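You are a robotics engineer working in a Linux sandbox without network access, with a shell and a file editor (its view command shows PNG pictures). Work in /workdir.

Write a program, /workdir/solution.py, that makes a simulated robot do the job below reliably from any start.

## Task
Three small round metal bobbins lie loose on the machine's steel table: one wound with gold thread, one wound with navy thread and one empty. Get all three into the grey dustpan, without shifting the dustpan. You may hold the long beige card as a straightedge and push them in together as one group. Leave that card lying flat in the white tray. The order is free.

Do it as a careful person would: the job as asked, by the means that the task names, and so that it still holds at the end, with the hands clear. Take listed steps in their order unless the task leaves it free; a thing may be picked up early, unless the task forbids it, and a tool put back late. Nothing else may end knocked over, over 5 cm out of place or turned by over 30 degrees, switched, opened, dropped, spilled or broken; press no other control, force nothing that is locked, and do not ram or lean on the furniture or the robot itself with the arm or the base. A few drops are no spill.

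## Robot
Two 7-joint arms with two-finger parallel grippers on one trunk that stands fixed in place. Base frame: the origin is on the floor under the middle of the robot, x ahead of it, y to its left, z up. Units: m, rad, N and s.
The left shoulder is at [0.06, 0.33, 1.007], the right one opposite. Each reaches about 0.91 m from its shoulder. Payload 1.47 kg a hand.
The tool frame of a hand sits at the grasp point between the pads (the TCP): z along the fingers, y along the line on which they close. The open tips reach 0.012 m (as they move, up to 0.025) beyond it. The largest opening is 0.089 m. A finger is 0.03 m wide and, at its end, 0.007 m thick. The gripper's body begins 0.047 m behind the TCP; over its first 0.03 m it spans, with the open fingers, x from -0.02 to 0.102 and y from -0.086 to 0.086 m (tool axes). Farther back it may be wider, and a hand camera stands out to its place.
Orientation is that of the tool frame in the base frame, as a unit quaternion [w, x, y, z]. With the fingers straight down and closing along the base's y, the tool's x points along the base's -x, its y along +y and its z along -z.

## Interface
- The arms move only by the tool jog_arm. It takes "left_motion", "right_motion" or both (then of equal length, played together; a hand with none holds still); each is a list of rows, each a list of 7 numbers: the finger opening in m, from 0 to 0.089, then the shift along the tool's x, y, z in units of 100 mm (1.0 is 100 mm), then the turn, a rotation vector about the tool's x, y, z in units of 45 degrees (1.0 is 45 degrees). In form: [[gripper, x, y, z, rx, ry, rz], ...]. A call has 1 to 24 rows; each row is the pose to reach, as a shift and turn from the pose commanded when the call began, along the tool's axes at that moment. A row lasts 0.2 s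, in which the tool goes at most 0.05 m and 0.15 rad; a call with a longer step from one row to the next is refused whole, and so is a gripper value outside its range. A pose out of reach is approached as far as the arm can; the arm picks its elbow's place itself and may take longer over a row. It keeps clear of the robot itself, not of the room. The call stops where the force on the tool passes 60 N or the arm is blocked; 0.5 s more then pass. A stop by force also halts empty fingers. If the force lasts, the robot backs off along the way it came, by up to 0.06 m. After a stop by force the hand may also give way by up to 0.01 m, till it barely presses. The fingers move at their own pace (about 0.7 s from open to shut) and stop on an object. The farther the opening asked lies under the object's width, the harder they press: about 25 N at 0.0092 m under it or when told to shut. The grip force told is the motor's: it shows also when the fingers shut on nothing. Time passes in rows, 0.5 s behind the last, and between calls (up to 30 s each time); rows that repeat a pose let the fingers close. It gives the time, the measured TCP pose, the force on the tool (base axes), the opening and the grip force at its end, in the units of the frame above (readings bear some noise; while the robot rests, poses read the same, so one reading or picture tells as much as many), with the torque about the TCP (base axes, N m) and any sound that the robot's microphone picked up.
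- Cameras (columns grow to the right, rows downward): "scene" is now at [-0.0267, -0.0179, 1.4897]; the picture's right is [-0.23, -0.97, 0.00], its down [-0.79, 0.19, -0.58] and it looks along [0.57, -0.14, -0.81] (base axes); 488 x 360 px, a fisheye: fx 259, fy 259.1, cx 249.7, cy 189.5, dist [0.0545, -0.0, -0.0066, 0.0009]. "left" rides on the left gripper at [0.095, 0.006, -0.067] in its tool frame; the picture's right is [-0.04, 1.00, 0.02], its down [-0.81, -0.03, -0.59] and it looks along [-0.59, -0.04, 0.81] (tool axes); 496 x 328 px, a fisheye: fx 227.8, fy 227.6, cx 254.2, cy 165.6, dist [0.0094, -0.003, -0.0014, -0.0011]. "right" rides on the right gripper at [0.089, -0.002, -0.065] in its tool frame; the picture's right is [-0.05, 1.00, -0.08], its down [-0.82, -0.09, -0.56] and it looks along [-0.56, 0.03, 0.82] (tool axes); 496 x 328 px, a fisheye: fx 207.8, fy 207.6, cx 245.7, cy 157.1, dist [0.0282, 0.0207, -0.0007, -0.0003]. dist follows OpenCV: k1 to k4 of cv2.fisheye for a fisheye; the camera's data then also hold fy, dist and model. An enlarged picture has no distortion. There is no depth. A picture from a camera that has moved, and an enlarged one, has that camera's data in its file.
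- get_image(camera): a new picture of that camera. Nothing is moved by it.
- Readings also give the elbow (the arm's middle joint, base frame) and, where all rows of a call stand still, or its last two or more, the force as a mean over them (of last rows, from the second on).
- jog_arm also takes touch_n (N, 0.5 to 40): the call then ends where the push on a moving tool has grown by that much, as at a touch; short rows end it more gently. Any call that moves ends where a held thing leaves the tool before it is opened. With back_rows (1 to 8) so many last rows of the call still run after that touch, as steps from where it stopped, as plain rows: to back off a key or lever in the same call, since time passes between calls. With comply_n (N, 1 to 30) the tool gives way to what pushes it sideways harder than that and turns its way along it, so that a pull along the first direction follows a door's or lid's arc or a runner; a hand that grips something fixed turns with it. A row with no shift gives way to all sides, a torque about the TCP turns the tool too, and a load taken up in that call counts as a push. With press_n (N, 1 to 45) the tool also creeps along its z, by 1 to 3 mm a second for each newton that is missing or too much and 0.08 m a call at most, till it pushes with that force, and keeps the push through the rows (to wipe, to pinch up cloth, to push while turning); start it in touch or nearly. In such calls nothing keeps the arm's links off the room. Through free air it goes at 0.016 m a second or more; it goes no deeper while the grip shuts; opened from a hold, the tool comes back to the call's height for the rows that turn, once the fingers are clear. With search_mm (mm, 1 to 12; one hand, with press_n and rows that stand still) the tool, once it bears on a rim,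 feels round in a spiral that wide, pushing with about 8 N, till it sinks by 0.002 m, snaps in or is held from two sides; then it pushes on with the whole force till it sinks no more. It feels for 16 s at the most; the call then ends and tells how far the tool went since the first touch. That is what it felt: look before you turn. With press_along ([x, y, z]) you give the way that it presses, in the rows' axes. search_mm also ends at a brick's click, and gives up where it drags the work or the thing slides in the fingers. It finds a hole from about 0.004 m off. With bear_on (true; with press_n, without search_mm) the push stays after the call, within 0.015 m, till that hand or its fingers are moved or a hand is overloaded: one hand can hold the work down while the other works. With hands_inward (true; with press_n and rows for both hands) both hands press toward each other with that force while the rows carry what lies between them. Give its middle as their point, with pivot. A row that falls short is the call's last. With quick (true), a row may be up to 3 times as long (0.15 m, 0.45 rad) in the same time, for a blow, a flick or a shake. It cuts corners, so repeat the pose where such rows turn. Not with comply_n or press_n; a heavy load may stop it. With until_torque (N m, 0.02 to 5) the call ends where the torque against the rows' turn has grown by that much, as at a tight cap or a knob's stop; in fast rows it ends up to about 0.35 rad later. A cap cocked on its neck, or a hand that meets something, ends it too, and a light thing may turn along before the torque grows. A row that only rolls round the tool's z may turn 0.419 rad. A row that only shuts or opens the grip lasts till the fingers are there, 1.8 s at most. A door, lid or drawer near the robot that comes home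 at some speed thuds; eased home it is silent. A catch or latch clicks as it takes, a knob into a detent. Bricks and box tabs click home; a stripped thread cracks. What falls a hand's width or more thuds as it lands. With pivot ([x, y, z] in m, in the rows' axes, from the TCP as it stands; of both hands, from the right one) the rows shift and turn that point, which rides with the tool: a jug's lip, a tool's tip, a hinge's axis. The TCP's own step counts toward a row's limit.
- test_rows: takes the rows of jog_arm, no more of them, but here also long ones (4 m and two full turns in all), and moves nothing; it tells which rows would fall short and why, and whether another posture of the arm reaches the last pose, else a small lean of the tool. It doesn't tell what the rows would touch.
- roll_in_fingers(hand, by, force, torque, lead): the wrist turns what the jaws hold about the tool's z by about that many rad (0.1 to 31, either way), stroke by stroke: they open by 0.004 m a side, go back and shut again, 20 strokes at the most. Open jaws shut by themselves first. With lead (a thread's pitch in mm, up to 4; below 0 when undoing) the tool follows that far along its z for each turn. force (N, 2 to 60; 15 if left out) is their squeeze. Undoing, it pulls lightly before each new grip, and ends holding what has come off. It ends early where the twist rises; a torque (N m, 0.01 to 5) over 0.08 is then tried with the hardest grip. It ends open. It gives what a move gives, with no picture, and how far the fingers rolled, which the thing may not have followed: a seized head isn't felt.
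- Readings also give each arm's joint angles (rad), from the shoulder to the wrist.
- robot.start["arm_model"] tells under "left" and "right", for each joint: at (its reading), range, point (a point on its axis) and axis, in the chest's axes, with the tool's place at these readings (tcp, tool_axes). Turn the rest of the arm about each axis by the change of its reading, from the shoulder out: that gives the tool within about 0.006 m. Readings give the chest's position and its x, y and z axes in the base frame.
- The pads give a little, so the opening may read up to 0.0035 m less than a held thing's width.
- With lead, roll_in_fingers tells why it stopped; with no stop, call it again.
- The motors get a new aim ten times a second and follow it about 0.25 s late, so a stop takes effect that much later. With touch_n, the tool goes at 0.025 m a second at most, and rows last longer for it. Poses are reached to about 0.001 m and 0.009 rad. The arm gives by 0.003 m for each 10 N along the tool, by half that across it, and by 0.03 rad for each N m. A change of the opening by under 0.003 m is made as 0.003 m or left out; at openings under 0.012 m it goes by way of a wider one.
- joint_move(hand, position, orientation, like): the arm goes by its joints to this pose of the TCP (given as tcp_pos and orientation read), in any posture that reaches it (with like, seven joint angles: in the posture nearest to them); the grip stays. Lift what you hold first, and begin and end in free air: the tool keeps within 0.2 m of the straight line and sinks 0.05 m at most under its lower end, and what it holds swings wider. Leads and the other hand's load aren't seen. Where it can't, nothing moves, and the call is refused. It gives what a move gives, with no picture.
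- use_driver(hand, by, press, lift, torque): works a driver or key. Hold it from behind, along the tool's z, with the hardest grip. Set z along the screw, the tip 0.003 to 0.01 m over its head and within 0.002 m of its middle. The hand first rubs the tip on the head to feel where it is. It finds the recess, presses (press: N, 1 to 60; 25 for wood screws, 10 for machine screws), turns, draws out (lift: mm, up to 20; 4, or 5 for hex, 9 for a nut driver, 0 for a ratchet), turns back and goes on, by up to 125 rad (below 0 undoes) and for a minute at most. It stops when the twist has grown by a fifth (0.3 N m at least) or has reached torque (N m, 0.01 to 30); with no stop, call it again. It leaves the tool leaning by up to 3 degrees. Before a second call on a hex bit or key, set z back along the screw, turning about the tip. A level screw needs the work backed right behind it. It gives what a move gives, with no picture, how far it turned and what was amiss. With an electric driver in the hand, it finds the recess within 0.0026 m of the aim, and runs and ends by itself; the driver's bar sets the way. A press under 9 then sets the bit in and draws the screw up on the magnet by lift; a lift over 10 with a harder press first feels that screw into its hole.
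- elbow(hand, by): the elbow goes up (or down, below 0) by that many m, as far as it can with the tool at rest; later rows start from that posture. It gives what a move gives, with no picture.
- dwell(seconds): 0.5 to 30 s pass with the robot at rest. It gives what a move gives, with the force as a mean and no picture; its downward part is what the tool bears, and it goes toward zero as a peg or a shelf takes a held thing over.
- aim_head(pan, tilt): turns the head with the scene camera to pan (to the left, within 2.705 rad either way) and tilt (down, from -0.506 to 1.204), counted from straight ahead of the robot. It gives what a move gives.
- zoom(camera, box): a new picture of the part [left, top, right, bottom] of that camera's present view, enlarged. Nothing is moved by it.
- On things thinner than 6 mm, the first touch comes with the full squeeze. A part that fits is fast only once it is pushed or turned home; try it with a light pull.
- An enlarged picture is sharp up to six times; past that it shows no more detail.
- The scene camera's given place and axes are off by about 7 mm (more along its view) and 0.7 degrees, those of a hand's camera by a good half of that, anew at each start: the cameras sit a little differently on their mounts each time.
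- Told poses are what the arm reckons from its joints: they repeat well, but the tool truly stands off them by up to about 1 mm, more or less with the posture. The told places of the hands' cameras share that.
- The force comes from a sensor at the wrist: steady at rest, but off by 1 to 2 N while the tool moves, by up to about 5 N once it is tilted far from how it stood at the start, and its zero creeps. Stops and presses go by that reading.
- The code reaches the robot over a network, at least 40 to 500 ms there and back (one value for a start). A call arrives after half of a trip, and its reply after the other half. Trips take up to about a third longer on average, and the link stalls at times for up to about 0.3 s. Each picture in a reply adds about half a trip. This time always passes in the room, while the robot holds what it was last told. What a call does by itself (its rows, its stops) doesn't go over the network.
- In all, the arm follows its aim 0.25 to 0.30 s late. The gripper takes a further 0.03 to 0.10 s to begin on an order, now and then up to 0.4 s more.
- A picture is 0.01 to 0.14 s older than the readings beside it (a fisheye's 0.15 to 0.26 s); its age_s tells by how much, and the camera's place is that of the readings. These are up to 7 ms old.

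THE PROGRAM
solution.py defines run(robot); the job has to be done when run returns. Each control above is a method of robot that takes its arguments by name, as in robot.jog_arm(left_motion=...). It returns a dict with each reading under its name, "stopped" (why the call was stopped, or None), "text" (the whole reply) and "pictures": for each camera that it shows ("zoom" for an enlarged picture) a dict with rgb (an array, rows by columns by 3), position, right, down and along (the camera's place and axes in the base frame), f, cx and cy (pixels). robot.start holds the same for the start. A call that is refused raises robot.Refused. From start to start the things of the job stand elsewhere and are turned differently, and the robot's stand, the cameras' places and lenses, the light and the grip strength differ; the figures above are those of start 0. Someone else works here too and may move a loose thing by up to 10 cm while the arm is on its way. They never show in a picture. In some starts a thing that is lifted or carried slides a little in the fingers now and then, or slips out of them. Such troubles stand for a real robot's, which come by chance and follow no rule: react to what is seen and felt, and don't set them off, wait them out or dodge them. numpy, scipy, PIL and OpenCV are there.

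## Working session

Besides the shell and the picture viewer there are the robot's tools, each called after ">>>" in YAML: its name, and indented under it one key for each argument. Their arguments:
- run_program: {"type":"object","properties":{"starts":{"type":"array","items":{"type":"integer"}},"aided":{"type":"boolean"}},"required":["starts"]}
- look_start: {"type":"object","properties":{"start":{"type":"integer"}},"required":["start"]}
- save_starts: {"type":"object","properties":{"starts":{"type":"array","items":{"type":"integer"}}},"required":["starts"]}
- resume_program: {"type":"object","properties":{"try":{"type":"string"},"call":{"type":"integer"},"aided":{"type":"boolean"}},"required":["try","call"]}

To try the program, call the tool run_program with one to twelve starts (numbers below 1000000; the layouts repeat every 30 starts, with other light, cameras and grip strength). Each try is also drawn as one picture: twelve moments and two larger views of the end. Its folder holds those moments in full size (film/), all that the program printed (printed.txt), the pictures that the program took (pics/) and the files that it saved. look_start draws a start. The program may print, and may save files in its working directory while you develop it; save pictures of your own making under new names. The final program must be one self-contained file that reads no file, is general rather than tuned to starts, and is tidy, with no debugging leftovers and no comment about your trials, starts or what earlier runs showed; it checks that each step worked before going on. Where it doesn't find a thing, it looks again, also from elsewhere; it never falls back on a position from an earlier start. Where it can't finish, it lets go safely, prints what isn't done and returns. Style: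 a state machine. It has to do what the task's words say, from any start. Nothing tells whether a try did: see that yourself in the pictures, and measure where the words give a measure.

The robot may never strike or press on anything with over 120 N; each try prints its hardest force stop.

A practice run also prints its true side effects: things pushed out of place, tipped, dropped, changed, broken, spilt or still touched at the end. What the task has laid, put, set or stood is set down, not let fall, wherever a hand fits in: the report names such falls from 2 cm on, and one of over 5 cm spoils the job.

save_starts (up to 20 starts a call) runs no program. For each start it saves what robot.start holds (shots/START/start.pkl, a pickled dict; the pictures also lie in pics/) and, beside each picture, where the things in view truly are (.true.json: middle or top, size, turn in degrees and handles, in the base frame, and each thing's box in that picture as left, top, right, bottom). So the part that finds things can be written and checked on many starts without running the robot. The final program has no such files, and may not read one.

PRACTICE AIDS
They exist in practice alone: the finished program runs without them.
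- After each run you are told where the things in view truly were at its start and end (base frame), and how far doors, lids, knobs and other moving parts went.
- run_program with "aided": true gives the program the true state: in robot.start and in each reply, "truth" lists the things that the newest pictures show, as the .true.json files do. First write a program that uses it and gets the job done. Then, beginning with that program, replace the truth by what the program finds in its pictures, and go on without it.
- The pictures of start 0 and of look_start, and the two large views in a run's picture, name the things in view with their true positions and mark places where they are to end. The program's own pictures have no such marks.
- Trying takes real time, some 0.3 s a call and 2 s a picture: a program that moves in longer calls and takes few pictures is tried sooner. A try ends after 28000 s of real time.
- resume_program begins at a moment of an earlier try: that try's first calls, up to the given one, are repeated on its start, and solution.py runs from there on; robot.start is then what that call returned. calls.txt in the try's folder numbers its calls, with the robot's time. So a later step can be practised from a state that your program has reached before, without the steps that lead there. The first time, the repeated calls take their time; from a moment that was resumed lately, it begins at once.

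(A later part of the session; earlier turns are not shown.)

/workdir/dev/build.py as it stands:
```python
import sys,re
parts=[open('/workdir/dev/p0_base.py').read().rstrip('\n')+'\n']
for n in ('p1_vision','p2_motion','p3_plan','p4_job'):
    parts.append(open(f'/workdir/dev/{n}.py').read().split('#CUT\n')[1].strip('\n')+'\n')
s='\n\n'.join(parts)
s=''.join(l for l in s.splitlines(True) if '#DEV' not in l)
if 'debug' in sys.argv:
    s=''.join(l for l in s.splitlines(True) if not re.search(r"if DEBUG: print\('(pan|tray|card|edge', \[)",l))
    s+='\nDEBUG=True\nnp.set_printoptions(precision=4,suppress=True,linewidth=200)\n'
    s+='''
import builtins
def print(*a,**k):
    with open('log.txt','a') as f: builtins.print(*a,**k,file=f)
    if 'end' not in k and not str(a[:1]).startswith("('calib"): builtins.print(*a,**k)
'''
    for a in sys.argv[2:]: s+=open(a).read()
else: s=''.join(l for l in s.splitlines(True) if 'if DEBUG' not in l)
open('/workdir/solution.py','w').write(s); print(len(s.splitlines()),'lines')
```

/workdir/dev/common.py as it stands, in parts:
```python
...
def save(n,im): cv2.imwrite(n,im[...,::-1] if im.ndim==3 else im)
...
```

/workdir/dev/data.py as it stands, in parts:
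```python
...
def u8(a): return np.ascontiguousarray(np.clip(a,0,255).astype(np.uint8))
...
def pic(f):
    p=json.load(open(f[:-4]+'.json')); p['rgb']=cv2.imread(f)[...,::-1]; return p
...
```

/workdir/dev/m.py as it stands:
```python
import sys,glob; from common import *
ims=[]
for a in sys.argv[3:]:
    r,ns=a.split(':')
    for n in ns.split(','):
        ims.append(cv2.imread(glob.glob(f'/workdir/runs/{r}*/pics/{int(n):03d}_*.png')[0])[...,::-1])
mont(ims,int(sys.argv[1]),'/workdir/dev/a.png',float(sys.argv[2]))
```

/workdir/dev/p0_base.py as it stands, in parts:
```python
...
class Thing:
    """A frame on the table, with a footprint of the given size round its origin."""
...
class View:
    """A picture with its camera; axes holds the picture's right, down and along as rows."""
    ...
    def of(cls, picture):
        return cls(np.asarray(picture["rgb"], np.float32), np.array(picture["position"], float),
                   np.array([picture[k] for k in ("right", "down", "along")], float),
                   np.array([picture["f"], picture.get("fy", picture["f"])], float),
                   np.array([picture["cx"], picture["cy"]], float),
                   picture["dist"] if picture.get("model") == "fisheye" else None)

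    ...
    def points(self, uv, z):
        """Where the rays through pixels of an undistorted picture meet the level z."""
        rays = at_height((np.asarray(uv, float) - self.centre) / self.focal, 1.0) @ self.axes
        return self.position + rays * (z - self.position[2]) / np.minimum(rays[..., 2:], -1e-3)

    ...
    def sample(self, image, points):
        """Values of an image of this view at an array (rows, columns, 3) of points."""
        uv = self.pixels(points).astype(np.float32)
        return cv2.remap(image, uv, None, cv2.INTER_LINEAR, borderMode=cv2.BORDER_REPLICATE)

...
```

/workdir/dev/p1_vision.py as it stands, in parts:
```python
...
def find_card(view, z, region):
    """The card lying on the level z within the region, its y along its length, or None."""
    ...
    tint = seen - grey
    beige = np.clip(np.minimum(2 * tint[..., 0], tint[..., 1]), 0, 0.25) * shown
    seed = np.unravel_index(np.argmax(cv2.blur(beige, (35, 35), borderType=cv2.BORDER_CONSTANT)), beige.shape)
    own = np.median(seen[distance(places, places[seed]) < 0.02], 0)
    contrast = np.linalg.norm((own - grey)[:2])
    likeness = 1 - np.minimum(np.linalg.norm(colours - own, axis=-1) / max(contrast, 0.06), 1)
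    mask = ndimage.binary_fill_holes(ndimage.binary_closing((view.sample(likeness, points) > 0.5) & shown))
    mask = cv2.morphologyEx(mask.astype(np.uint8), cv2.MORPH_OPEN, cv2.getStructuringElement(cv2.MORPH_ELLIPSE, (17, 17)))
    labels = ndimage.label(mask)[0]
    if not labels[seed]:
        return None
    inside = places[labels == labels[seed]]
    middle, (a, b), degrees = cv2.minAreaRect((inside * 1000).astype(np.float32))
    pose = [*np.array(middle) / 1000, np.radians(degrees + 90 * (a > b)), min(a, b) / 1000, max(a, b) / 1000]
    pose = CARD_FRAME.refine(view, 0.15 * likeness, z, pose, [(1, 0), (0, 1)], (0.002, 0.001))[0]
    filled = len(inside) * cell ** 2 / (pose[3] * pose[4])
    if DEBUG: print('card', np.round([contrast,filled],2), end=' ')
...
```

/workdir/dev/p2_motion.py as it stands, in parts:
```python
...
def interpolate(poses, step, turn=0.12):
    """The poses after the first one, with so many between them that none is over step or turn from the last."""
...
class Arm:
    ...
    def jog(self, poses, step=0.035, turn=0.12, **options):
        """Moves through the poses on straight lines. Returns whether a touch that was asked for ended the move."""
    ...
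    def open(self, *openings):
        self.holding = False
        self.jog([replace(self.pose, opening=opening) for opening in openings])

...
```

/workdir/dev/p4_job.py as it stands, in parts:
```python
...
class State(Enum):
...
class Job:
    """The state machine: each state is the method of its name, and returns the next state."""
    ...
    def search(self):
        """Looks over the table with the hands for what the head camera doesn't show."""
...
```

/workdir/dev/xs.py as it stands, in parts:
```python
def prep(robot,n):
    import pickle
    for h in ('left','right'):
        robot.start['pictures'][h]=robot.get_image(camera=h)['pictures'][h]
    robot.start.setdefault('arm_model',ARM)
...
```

View /workdir/runs/019_start98/film.png

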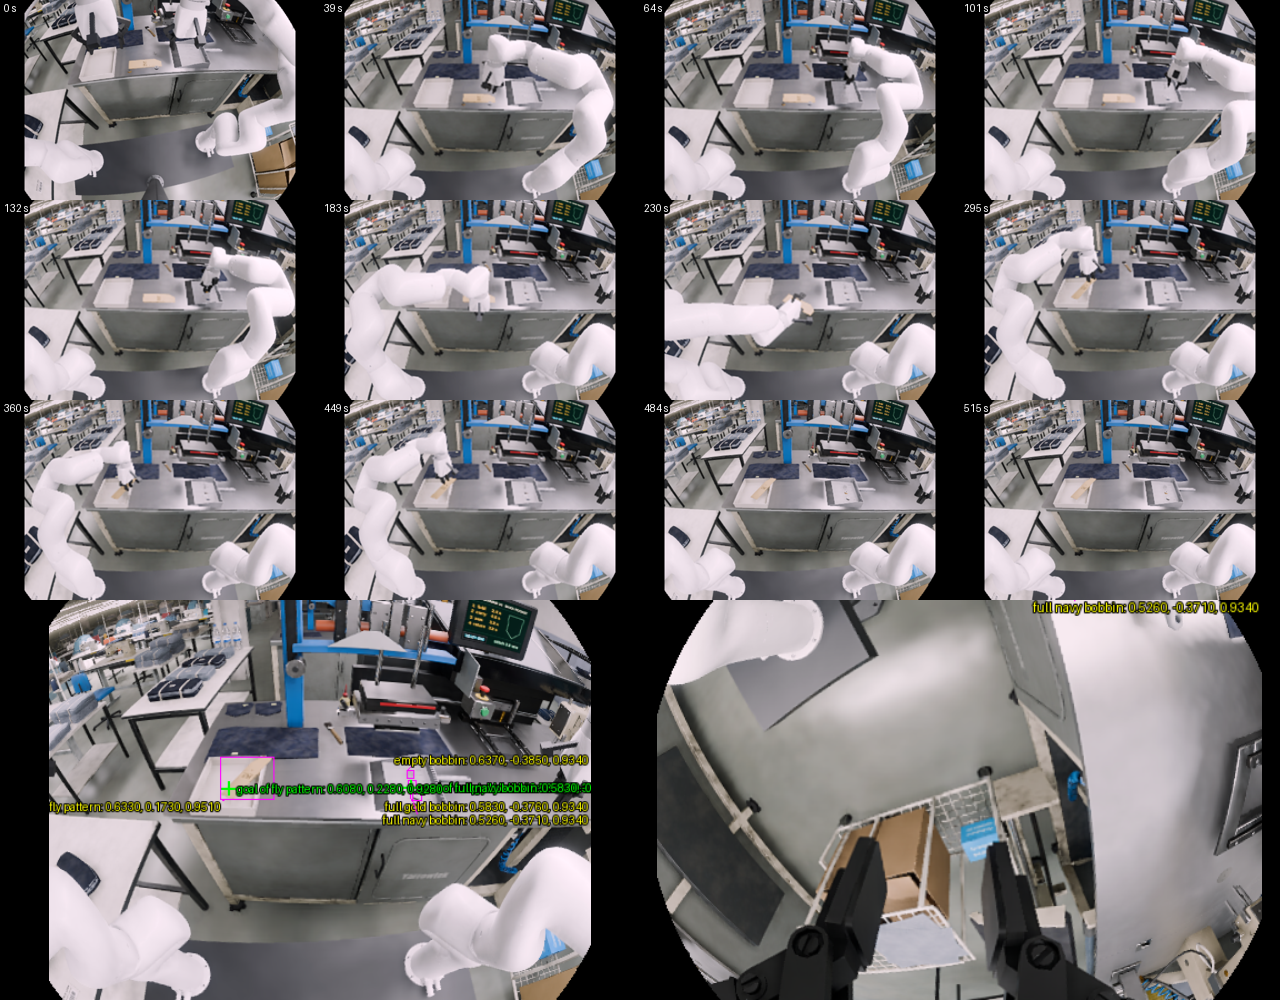

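```bash
cd /workdir/dev; cat xs.py x1.py; awk '$2>222 && $2<250' ../runs/019_start98/calls.txt; grep -o "table [0-9.]*" ../runs/019_start98/log.txt
```

```text
def prep(robot,n):
    import pickle
    for h in ('left','right'):
        robot.start['pictures'][h]=robot.get_image(camera=h)['pictures'][h]
    robot.start.setdefault('arm_model',ARM)
def truth(robot,hand='left',name='fly pattern'):
    r=robot.get_image(camera=hand)
    t=[t for t in r['truth'] if t['name']==name]
    return (np.array(t[0]['centre']).round(4),t[0]['yaw']) if t else None
ARM= {'left': {'at': [0.66183, -0.24714, 0.08954, 1.46887, 0.02339, 1.91847, -2.38464], 'range': [[-3.05433, 3.05433], [-2.02458, 2.05949], [-3.05433, 3.05433], [-0.05236, 3.15905], [-3.05433, 3.05433], [-1.65806, 3.10669], [-3.05433, 3.05433]], 'point': [[0.06, 0.33, 0.0], [0.06, 0.33, 0.0], [0.0035, 0.374, 0.2841], [0.0406, 0.3392, 0.2969], [0.2543, 0.135, 0.4865], [0.2543, 0.135, 0.4865], [0.3095, 0.0828, 0.3895]], 'axis': [[0.0, 0.0, -1.0], [0.6145, 0.7889, 0.0], [0.193, -0.1503, -0.9696], [0.6805, 0.7325, 0.0219], [-0.6836, 0.6453, -0.341], [0.6865, 0.7272, -0.0002], [-0.0001, 0.0004, 1.0]], 'slides': [False, False, False, False, False, False, False], 'tcp': [0.3096, 0.0827, 0.2397], 'tool_axes': [[-1.0, -0.0004, -0.0001], [-0.0004, 1.0, -0.0004], [0.0001, -0.0004, -1.0]]}, 'right': {'at': [1.27357, -0.39008, -0.51121, 1.50709, -0.2042, 1.9703, -2.42863], 'range': [[-3.05433, 3.05433], [-2.02458, 2.05949], [-3.05433, 3.05433], [-0.05236, 3.15905], [-3.05433, 3.05433], [-1.65806, 3.10669], [-3.05433, 3.05433]], 'point': [[0.06, -0.33, 0.0], [0.06, -0.33, 0.0], [0.0274, -0.4365, 0.271], [0.0643, -0.4036, 0.2884], [0.2905, -0.228, 0.4918], [0.2905, -0.228, 0.4918], [0.348, -0.1782, 0.3949]], 'axis': [[0.0, 0.0, 1.0], [-0.9562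, 0.2928, 0.0], [-0.1113, -0.3636, 0.9249], [-0.7014, 0.6881, 0.186], [0.6955, 0.6036, 0.3898], [-0.6552, 0.7554, -0.0007], [0.0011, 0.0, -1.0]], 'slides': [False, False, False, False, False, False, False], 'tcp': [0.3482, -0.1782, 0.2451], 'tool_axes': [[-1.0, -0.0016, -0.0011], [-0.0016, 1.0, 0.0], [0.0011, 0.0, -1.0]]}}

def run(robot):
    np.set_printoptions(precision=2)
    job=Job(robot); job.clear_hands(); arm=job.left
    for ex,y,ang,txy,tyaw in ((0.405,0.09,30,(0.488,0.38),0),(0.46,-0.03,-33,(0.611,0.234),-0.07),(0.46,0.04,-25,(0.506,0.346),0.03),(0.42,-0.11,-31,(0.527,0.217),-0.14)):
        b=Bench(1.02,Thing(np.array([ex,0.])),Thing(np.array([0.55,-0.45]),1.57,PAN_SIZE),Thing(np.array(txy),tyaw,TRAY_SIZE),[])
        card=b.edge.part([CARD_INSET,y],np.array([0.064,0.2]),np.radians(ang))
        for pitch in (22,55):
            ap=b.face_grip(card); c,l=b.card_carry(card,ap[-1],pitch)
            arm.travel(ap[0]); print('CASE',y,ang,pitch,arm.reaches(ap+c+l))
            arm.jog(ap[1:]+c[:2])
            for p in c[2:]+l:
                t=arm.reading['time_s']; n=len(interpolate([arm.pose,p],0.02,0.1))
                try: arm.jog([p],step=0.02,turn=0.1); m=''
                except Setback as e: m=arm.reading['text'][-250:].replace('\n',' ')
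                print('  ',arm.joints,round(arm.reading['time_s']-t-0.2*n,1),m)
            arm.jog([arm.pose.shifted(0.08*UP)])
107 224.7 s joint_move
108 225.0 s zoom
109 230.0 s joint_move
110 232.2 s jog_arm
111 235.1 s jog_arm
112 236.9 s jog_arm
113 238.3 s jog_arm
114 242.9 s jog_arm
115 244.6 s jog_arm
116 248.4 s joint_move
117 249.7 s aim_head
118 249.9 s get_image
table 0.9256
```

```bash
cd /workdir/dev; awk '$2>208 && $2<215' ../runs/019_start98/calls.txt; cat > x2.py <<'EOF'

def lay_card(self):
    arm,(carry,lay)=self.left,self.load
    path=carry[:1]+interpolate(carry,0.02,0.1)
    def rep():
        r=self.robot.get_image(camera='left'); t=[t for t in r['truth'] if t['name']=='fly pattern']
        p=arm.pose
        if t: print(arm.reading['time_s'],'tcp',p.position,'open',p.opening,arm.reading['left_grasp_force'],'card in tool',((np.array(t[0]['centre'])-p.position)@p.axes*1000).round(1),t[0]['yaw'],arm.reading['left_ft_force'])
    rep()
    try:
        for k in range(0,len(path),3):
            arm.jog(path[k:k+3],step=0.021,turn=0.11); rep()
    except Setback as e:
        print(k,e); rep(); print(arm.reading['text'])
    return State.END
Job.lay_card=lay_card
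def run(robot):
    prep(robot,0); job=Job(robot); job.table=0.9256; job.edge_known=lambda near:True; job.run()
EOF
python3 build.py debug xs.py x2.py
```

```text
96 208.2 s jog_arm
97 209.4 s jog_arm
98 212.2 s joint_move
99 213.5 s aim_head
100 213.8 s get_image
101 214.2 s zoom
102 214.6 s zoom
103 214.9 s zoom
1458 lines
```

>>> resume_program:
  try: "019_start98"
  call: 98
  aided: true

```text
start 98: the program ran to its end; ended at 312 s after 55 calls; force stops 0; side effects: none; picture: runs/020_start98/film.png
truly, at the start (base frame, m): full gold bobbin middle [0.506, 0.041, 0.93], turned -21.0 degrees; dustpan top [0.583, -0.372, 0.93], turned 82.0 degrees; empty bobbin middle [0.632, -0.132, 0.93], turned 120.0 degrees; full navy bobbin middle [0.498, -0.119, 0.93], turned -7.0 degrees; fly pattern middle [0.553, -0.058, 0.926], turned -5.0 degrees; issue tray top [0.608, 0.228, 0.928], turned 86.0 degrees; dustpan middle [0.578, -0.41, 0.956], turned 82.0 degrees
truly, at the end (base frame, m): full gold bobbin middle [0.583, -0.376, 0.934], turned 19.0 degrees; dustpan top [0.583, -0.372, 0.93], turned 82.0 degrees; empty bobbin middle [0.637, -0.385, 0.934], turned 119.0 degrees; full navy bobbin middle [0.526, -0.371, 0.934], turned -8.0 degrees; fly pattern middle [0.592, 0.078, 0.952], turned 1.0 degrees; issue tray top [0.608, 0.228, 0.928], turned 86.0 degrees
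truly, parts that move: second pocket setter folder slides from 0 (shut) to 100 (open) mm: -0 at the start, -0 to -0 on the way, -0 at the end; second pocket setter start button slides from 0 (shut) to 5 (open) mm: -0 at the start, -0 to -0 on the way, -0 at the end; second pocket setter emergency stop slides from 0 (shut) to 13 (open) mm: 0 at the start, 0 to 0 on the way, 0 at the end
292.4 tcp [ 0.4276 -0.0479  0.9266] open 0.0029 25.8 card in tool [-42.1  -0.3  40.8] -34.0 [-0.4, 0.2, -0.4]
294.2 tcp [ 0.4361 -0.0551  0.9673] open 0.0029 25.7 card in tool [-42.   -0.6  40.3] -34.0 [0.1, 0.2, -0.2]
296.8 tcp [ 0.4744 -0.0553  1.0036] open 0.0029 24.5 card in tool [-41.4   1.1  40.9] -35.0 [-0.1, 0.1, 0.0]
298.8 tcp [ 0.503  -0.0319  1.0164] open 0.0029 25.6 card in tool [-41.2   0.6  41.2] -23.0 [0.1, 0.3, -0.1]
300.6 tcp [0.5245 0.0002 1.0161] open 0.0029 25.8 card in tool [-39.1   1.   41.7] -7.0 [0.0, 0.4, -0.3]
12 stopped in row 3 (left hand): the held thing left the tool; the commanded pose is now the measured one
302.4 tcp [0.5452 0.0313 1.0163] open 0.0 21.2 card in tool [-41.2  45.9  68.6] 1.0 [-0.1, 0.4, -0.1]
time_s: 302.4
left_tcp_pos: [0.5452, 0.0313, 1.0163]
left_orientation: [-0.45, 0.615, -0.506, 0.404]
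left_ft_force: [-0.1, 0.4, -0.1]
left_torque: [-0.02, -0.01, -0.06]
left_opening: 0.0
left_grasp_force: 21.2
left_joint angles: [0.85, 0.045, -0.026, 2.246, -1.763, 0.946, 0.742]
left_elbow: [0.1039, 0.2821, 1.297]
right_tcp_pos: [0.2702, -0.5895, 1.2]
right_orientation: [-0.001, 0.855, 0.519, 0.0]
right_ft_force: [0.3, 0.0, -0.3]
right_torque: [0.0, 0.04, 0.01]
right_opening: 0.0401
right_grasp_force: 0.1
right_joint angles: [-0.836, -0.38, -0.037, 1.737, -0.014, 1.785, -1.965]
right_elbow: [0.0179, -0.2871, 1.299]
left joints allow a turn about the tool's z of: [3.665, -2.269]
chest position: [0.0002, -0.0001, 1.007]
chest axes: [[1.0, 0.0, 0.0], [0.0, 1.0, 0.0], [0.0, 0.0, 1.0]]
head pan, tilt: [-0.051, 0.81]
stopped in row 3 (left hand): the held thing left the tool; the commanded pose is now the measured one
Not done: the card wasn't seen lying flat in the tray.
```

```bash
cd /workdir/dev; for a in "71 159.7 167.3" "91 174.8 183.6" "98 248 308" "66 265 326" "73 145 195"; do set -- $a; echo $1; awk -v a=$2 -v b=$3 '$2>a && $2<=b+0.1 && $4=="zoom" && p!="zoom" && p!="get_image" {printf "%s ",$1} {p=$4}' ../runs/019_start$1/calls.txt; echo; done; ls ../runs/019_start71/pics | sed -n 100,120p
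```

```text
71
92 
91

98
124 126 140 142 
66
162 164 178 180 
73
75 77 79 81 91 
144_zoom.png
147_scene.json
147_scene.png
148_zoom.json
148_zoom.png
149_zoom.json
149_zoom.png
150_zoom.json
150_zoom.png
151_zoom.json
151_zoom.png
153_zoom.json
153_zoom.png
155_zoom.json
155_zoom.png
159_zoom.json
159_zoom.png
162_scene.json
162_scene.png
163_zoom.json
163_zoom.png
```

```bash
cd /workdir/dev; python3 m.py 3 0.9 019_start71:92 019_start73:75,77,91 019_start98:124,126,142 019_start66:162,164,180 019_start69:$(ls ../runs/019_start69/pics | tail -1 | cut -c1-3) 019_start73:$(ls ../runs/019_start73/pics | tail -1 | cut -c1-3)
```

```text
Traceback (most recent call last):
  File "/workdir/dev/m.py", line 6, in <module>
    ims.append(cv2.imread(glob.glob(f'/workdir/runs/{r}*/pics/{int(n):03d}_*.png')[0])[...,::-1])
                          ~~~~~~~~~~~~~~~~~~~~~~~~~~~~~~~~~~~~~~~~~~~~~~~~~~~~~~~~^^^
IndexError: list index out of range
```

View /workdir/dev/a.png

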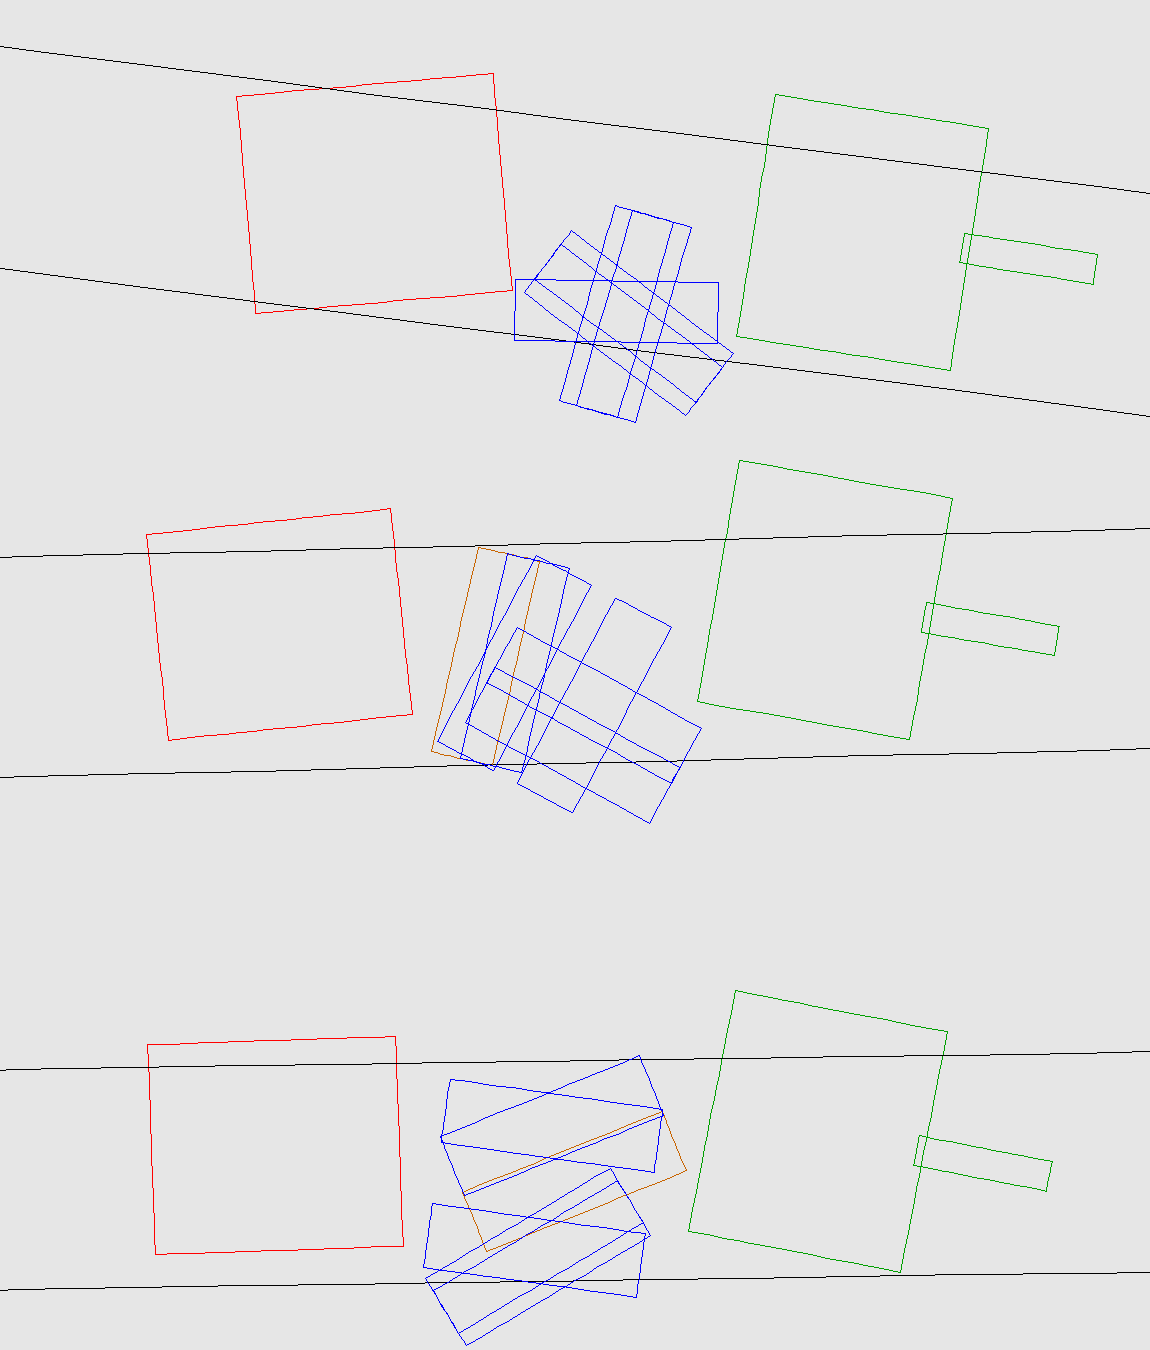

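```bash
cd /workdir/dev; for s in 71 73 98 66 69; do ls ../runs/019_start$s/pics | grep png | cut -c1-3 | tr '\n' ' '; echo; echo; done
```

```text
000 000 000 005 006 007 008 009 019 021 024 027 043 044 045 046 047 050 065 066 067 068 069 073 088 089 090 091 092 094 097 099 102 114 117 118 119 120 121 123 125 129 132 133 134 135 136 138 140 144 147 148 149 150 151 153 155 159 162 163 164 165 166 168 170 174 177 178 179 180 181 183 185 189 192 193 194 195 196 198 200 203 207 208 209 210 211 213 215 219 222 223 224 225 226 228 230 233 237 238 239 240 241 243 245 248 252 253 254 255 256 

000 000 000 005 006 007 008 009 019 021 024 027 043 044 045 046 047 050 066 067 068 069 070 073 088 089 090 091 092 094 097 100 102 114 124 125 126 127 128 130 132 136 145 146 147 148 149 151 153 167 168 169 170 171 173 

000 000 000 005 006 007 008 009 019 021 024 027 043 044 045 046 047 050 065 066 067 068 069 072 087 088 089 090 091 094 096 099 101 113 124 125 126 127 128 130 132 144 145 146 147 148 150 152 162 163 164 165 166 168 170 179 180 181 182 183 185 187 196 197 198 199 200 202 204 213 214 215 216 217 219 221 230 231 232 233 234 236 238 247 248 249 250 251 253 255 264 265 266 267 268 270 272 281 282 283 284 285 287 289 298 299 300 301 302 

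000 000 000 005 006 007 008 009 011 012 013 014 015 025 029 034 039 040 041 042 043 046 061 062 063 064 065 068 083 084 085 086 087 090 105 106 107 108 109 111 114 116 119 131 142 143 144 145 146 148 150 154 163 164 165 166 167 169 171 185 186 187 188 189 191 193 202 203 204 205 206 208 210 219 220 221 222 223 225 227 230 231 232 233 234 236 238 241 242 243 244 245 247 249 252 253 254 255 256 258 260 263 264 265 266 267 269 271 274 275 276 277 278 280 282 285 286 287 288 289 291 293 296 297 298 299 300 

000 000 000 005 006 007 008 009 019 022 026 030 046 047 048 049 050 054 070 071 072 073 074 079 094 095 096 097 098 100 103 105 108 120 131 132 133 134 135 137 139 143 152 153 154 155 156 158 160 174 175 176 177 178 180 
```

```bash
cd /workdir/dev; python3 m.py 3 0.9 019_start71:114 019_start73:94,97,114 019_start98:150,152,170 019_start66:169,171,193 019_start69:180 019_start73:173
```

```text
(no output)
```

View /workdir/dev/a.png

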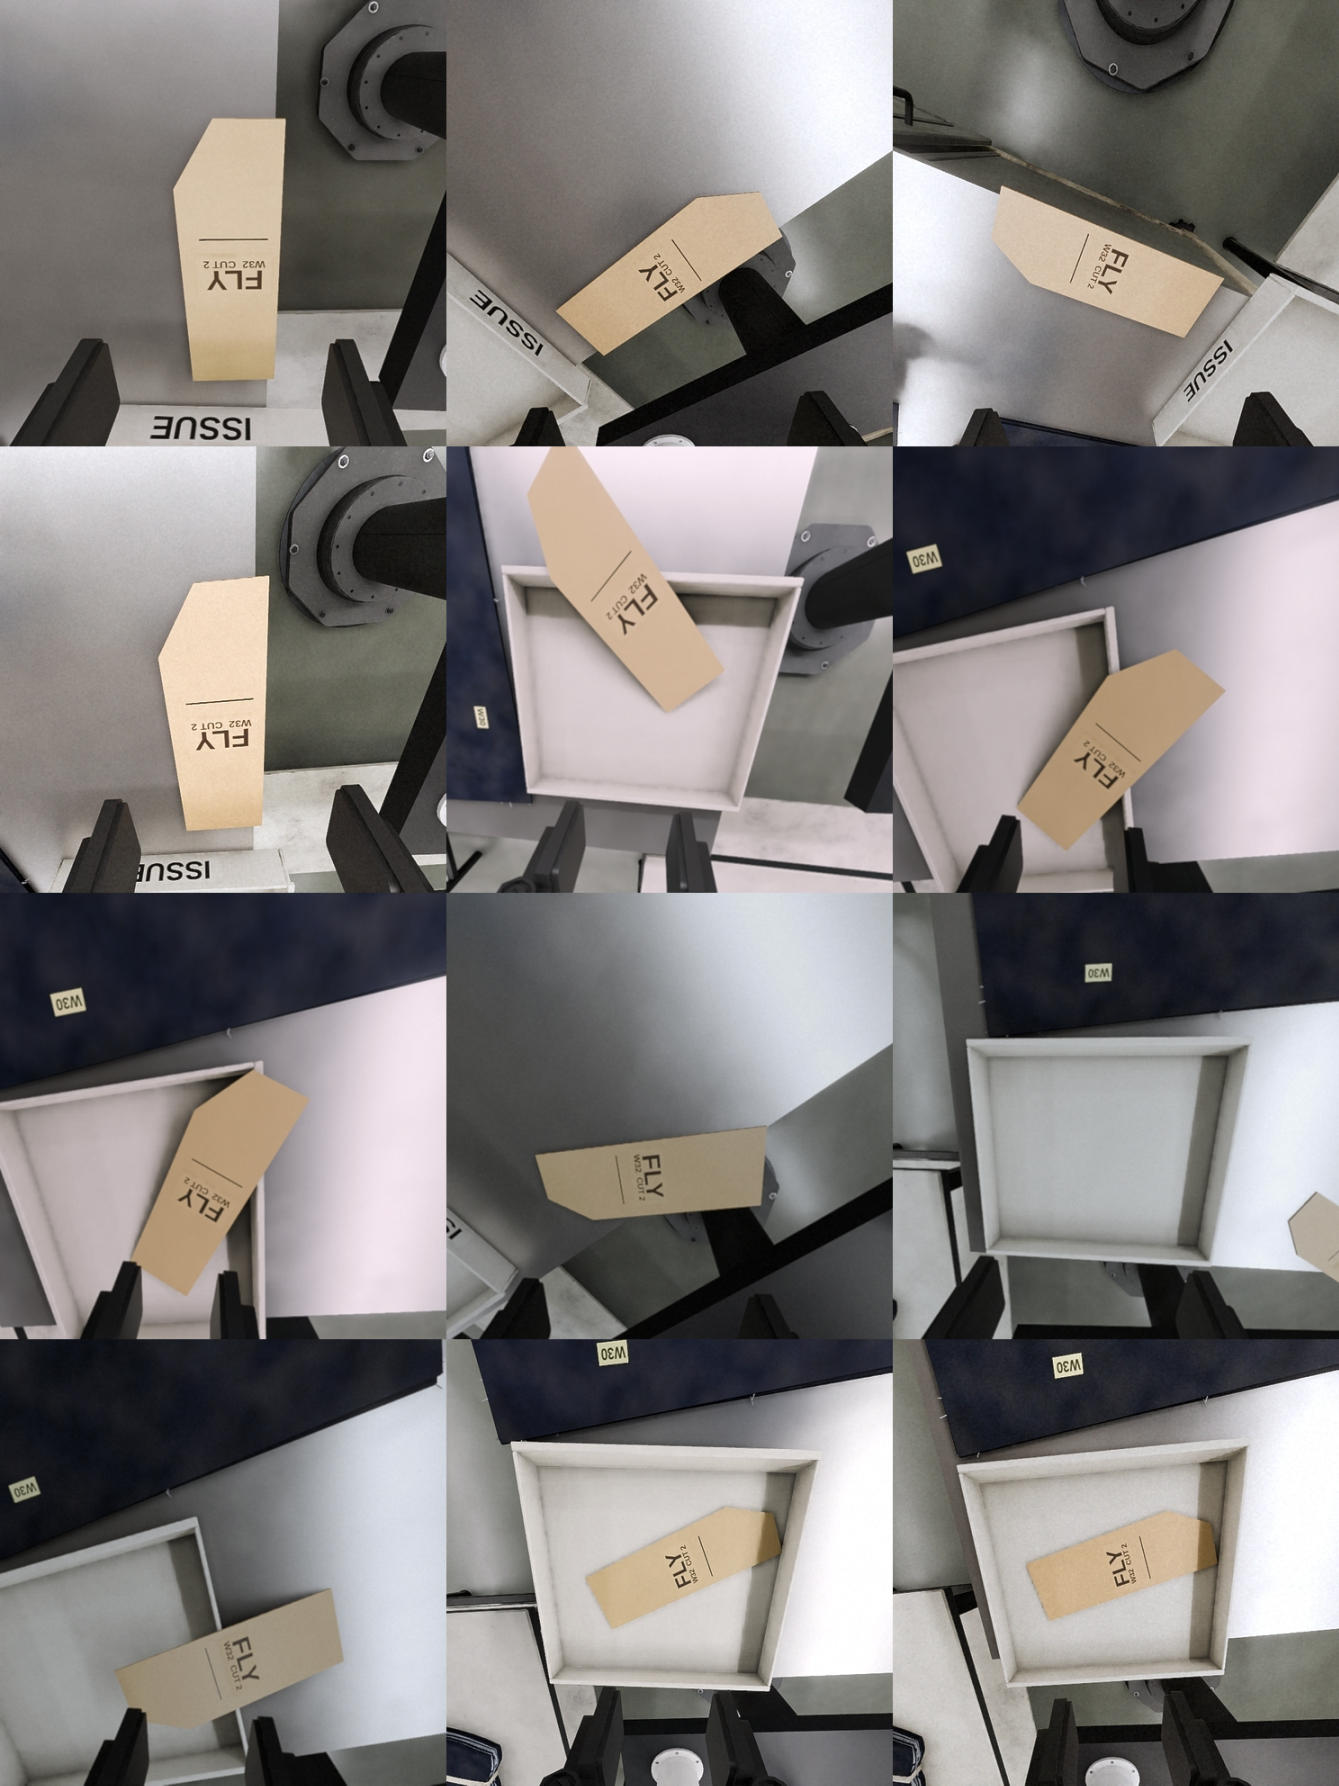

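```bash
cd /workdir/dev; export OMP_NUM_THREADS=1; cat data.py common.py; cat > t11.py <<'EOF'
from t2 import *
import inspect,re
src=inspect.getsource(find_card).replace("    labels = ndimage","    ims.append(np.vstack([u8(view.sample(view.rgb,points)),*[u8(np.dstack([a]*3)) for a in (128+tint[...,0]*400,128+tint[...,1]*400,view.sample(likeness,points)*255,mask*255.)]])); print(seed,own,grey)\n    labels = ndimage")
ims=[]; exec(src)
for a in sys.argv[1:]:
    r,ns=a.split(':'); z=float(re.search(r'table ([0-9.]+)',open(f'/workdir/runs/{r}/log.txt').read())[1])
    for n in ns.split(','):
        v=View.of(pic(f'/workdir/runs/{r}/pics/{int(n):03d}_zoom.png'))
        print(find_card(v,z,Thing(v.points(np.array(v.rgb.shape[1::-1])/2,z)[:2],0,(0.34,0.34))))
save('a.png',np.hstack(ims))
EOF
python3 t11.py 019_start71:114 019_start73:94,97,114 019_start91:$(ls ../runs/019_start91/pics | grep png | cut -c1-3 | awk '$1>105' | head -1)
```

```text
from common import *
from p0_base import *
import glob
def sets():
    for f in sorted(glob.glob('/workdir/runs/00[67]_start*/pics.pkl')):
        s=int(f.split('start')[1].split('/')[0]); P=pickle.load(open(f,'rb')); T={}
        for p in P.values():
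            for t in p['truth']: T[t['name']+('_top' if 'top' in t else '')]=t
        yield s,P,T,T['fly pattern']['foot_top_z'][0]
def pano(P): return stitch([View.of(P[k]) for k in P if k[0]=='z'])
def u8(a): return np.ascontiguousarray(np.clip(a,0,255).astype(np.uint8))
import os
def pic(f):
    p=json.load(open(f[:-4]+'.json')); p['rgb']=cv2.imread(f)[...,::-1]; return p
def runpanos(pat,which=None):
    for d in sorted(glob.glob(f'/workdir/runs/{pat}')):
        s=int(d.split('start')[1].split('_')[0]); ns=[int(os.path.basename(f)[:3]) for f in sorted(glob.glob(d+'/pics/*_scene.png'))]
        ns=[n for n in ns if n and all(os.path.exists(f'{d}/pics/{n+k:03d}_zoom.png') for k in (1,2,3,4))]
        for n in (ns if which is None else [ns[k] for k in which if -len(ns)<=k<len(ns)]):
            yield s,n,stitch([View.of(pic(f'{d}/pics/{n+k:03d}_zoom.png')) for k in (1,2,3,4)])
import pickle, json, numpy as np
def load(s):
    d=pickle.load(open(f'/workdir/shots/{s}/start.pkl','rb'))
    T={}
    for c in ('scene','right','left'):
        for t in json.load(open(f'/workdir/shots/{s}/pics/000_{c}.true.json'))['things']:
            k=t['name']+('_top' if 'top' in t else '')
            T.setdefault(k,t)
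    return d,T
import cv2
def project(p, P):
    P=np.asarray(P,float)
    R=np.array([p['right'],p['down'],p['along']],float)
    c=(P-np.asarray(p['position']))@R.T
    fy=p.get('fy',p['f'])
    if p.get('model')=='fisheye':
        r=np.hypot(c[...,0],c[...,1]); th=np.arctan2(r,c[...,2]); k=p['dist']
        td=th*(1+k[0]*th**2+k[1]*th**4+k[2]*th**6+k[3]*th**8)
        s=td/np.maximum(r,1e-9)
        s=np.where(th<1.5,s,1e6)
    else:
        s=np.where(c[...,2]>1e-6,1/np.maximum(c[...,2],1e-6),1e6)
    return np.stack([p['cx']+p['f']*c[...,0]*s,p['cy']+fy*c[...,1]*s],-1)
def ortho(p,z,x0=0.3,x1=0.95,y0=-0.75,y1=0.65,res=0.002):
    xs=np.arange(x1,x0,-res); ys=np.arange(y1,y0,-res)
    X,Y=np.meshgrid(xs,ys,indexing='ij')
    uv=project(p,np.stack([X,Y,np.full_like(X,z)],-1)).astype(np.float32)
    return cv2.remap(np.ascontiguousarray(p['rgb']),uv[...,0],uv[...,1],cv2.INTER_CUBIC)
def save(n,im): cv2.imwrite(n,im[...,::-1] if im.ndim==3 else im)
def mont(ims,n,fn,size=None):
    H=max(i.shape[0] for i in ims); W=max(i.shape[1] for i in ims)
    rows=(len(ims)+n-1)//n
    o=np.zeros((H*rows,W*n,3),np.uint8)
    for k,i in enumerate(ims):
        if i.ndim==2: i=np.dstack([i]*3)
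        o[k//n*H:k//n*H+i.shape[0],k%n*W:k%n*W+i.shape[1]]=i
    if size: o=cv2.resize(o,None,fx=size,fy=size,interpolation=cv2.INTER_AREA if size<1 else cv2.INTER_CUBIC)
    save(fn,o)
(np.int64(106), np.int64(185)) [0.124 0.256 0.772] [0.045 0.041 0.737]
None
(np.int64(87), np.int64(178)) [0.146 0.224 0.775] [0.042 0.046 0.754]
Thing(xy=array([0.484, 0.083]), yaw=np.float64(0.0660011758095218), size=array([0.066, 0.19 ]))
(np.int64(132), np.int64(165)) [0.114 0.158 0.789] [0.025 0.035 0.77 ]
Thing(xy=array([0.482, 0.083]), yaw=np.float64(0.06258223836613985), size=array([0.066, 0.182]))
(np.int64(113), np.int64(189)) [0.129 0.198 0.799] [0.048 0.04  0.768]
Thing(xy=array([0.483, 0.091]), yaw=np.float64(0.05640270132754299), size=array([0.066, 0.168]))
(np.int64(114), np.int64(195)) [0.19  0.184 0.755] [ 0.087 -0.     0.717]
Thing(xy=array([0.44 , 0.138]), yaw=np.float64(0.02538497645612825), size=array([0.066, 0.133]))
```

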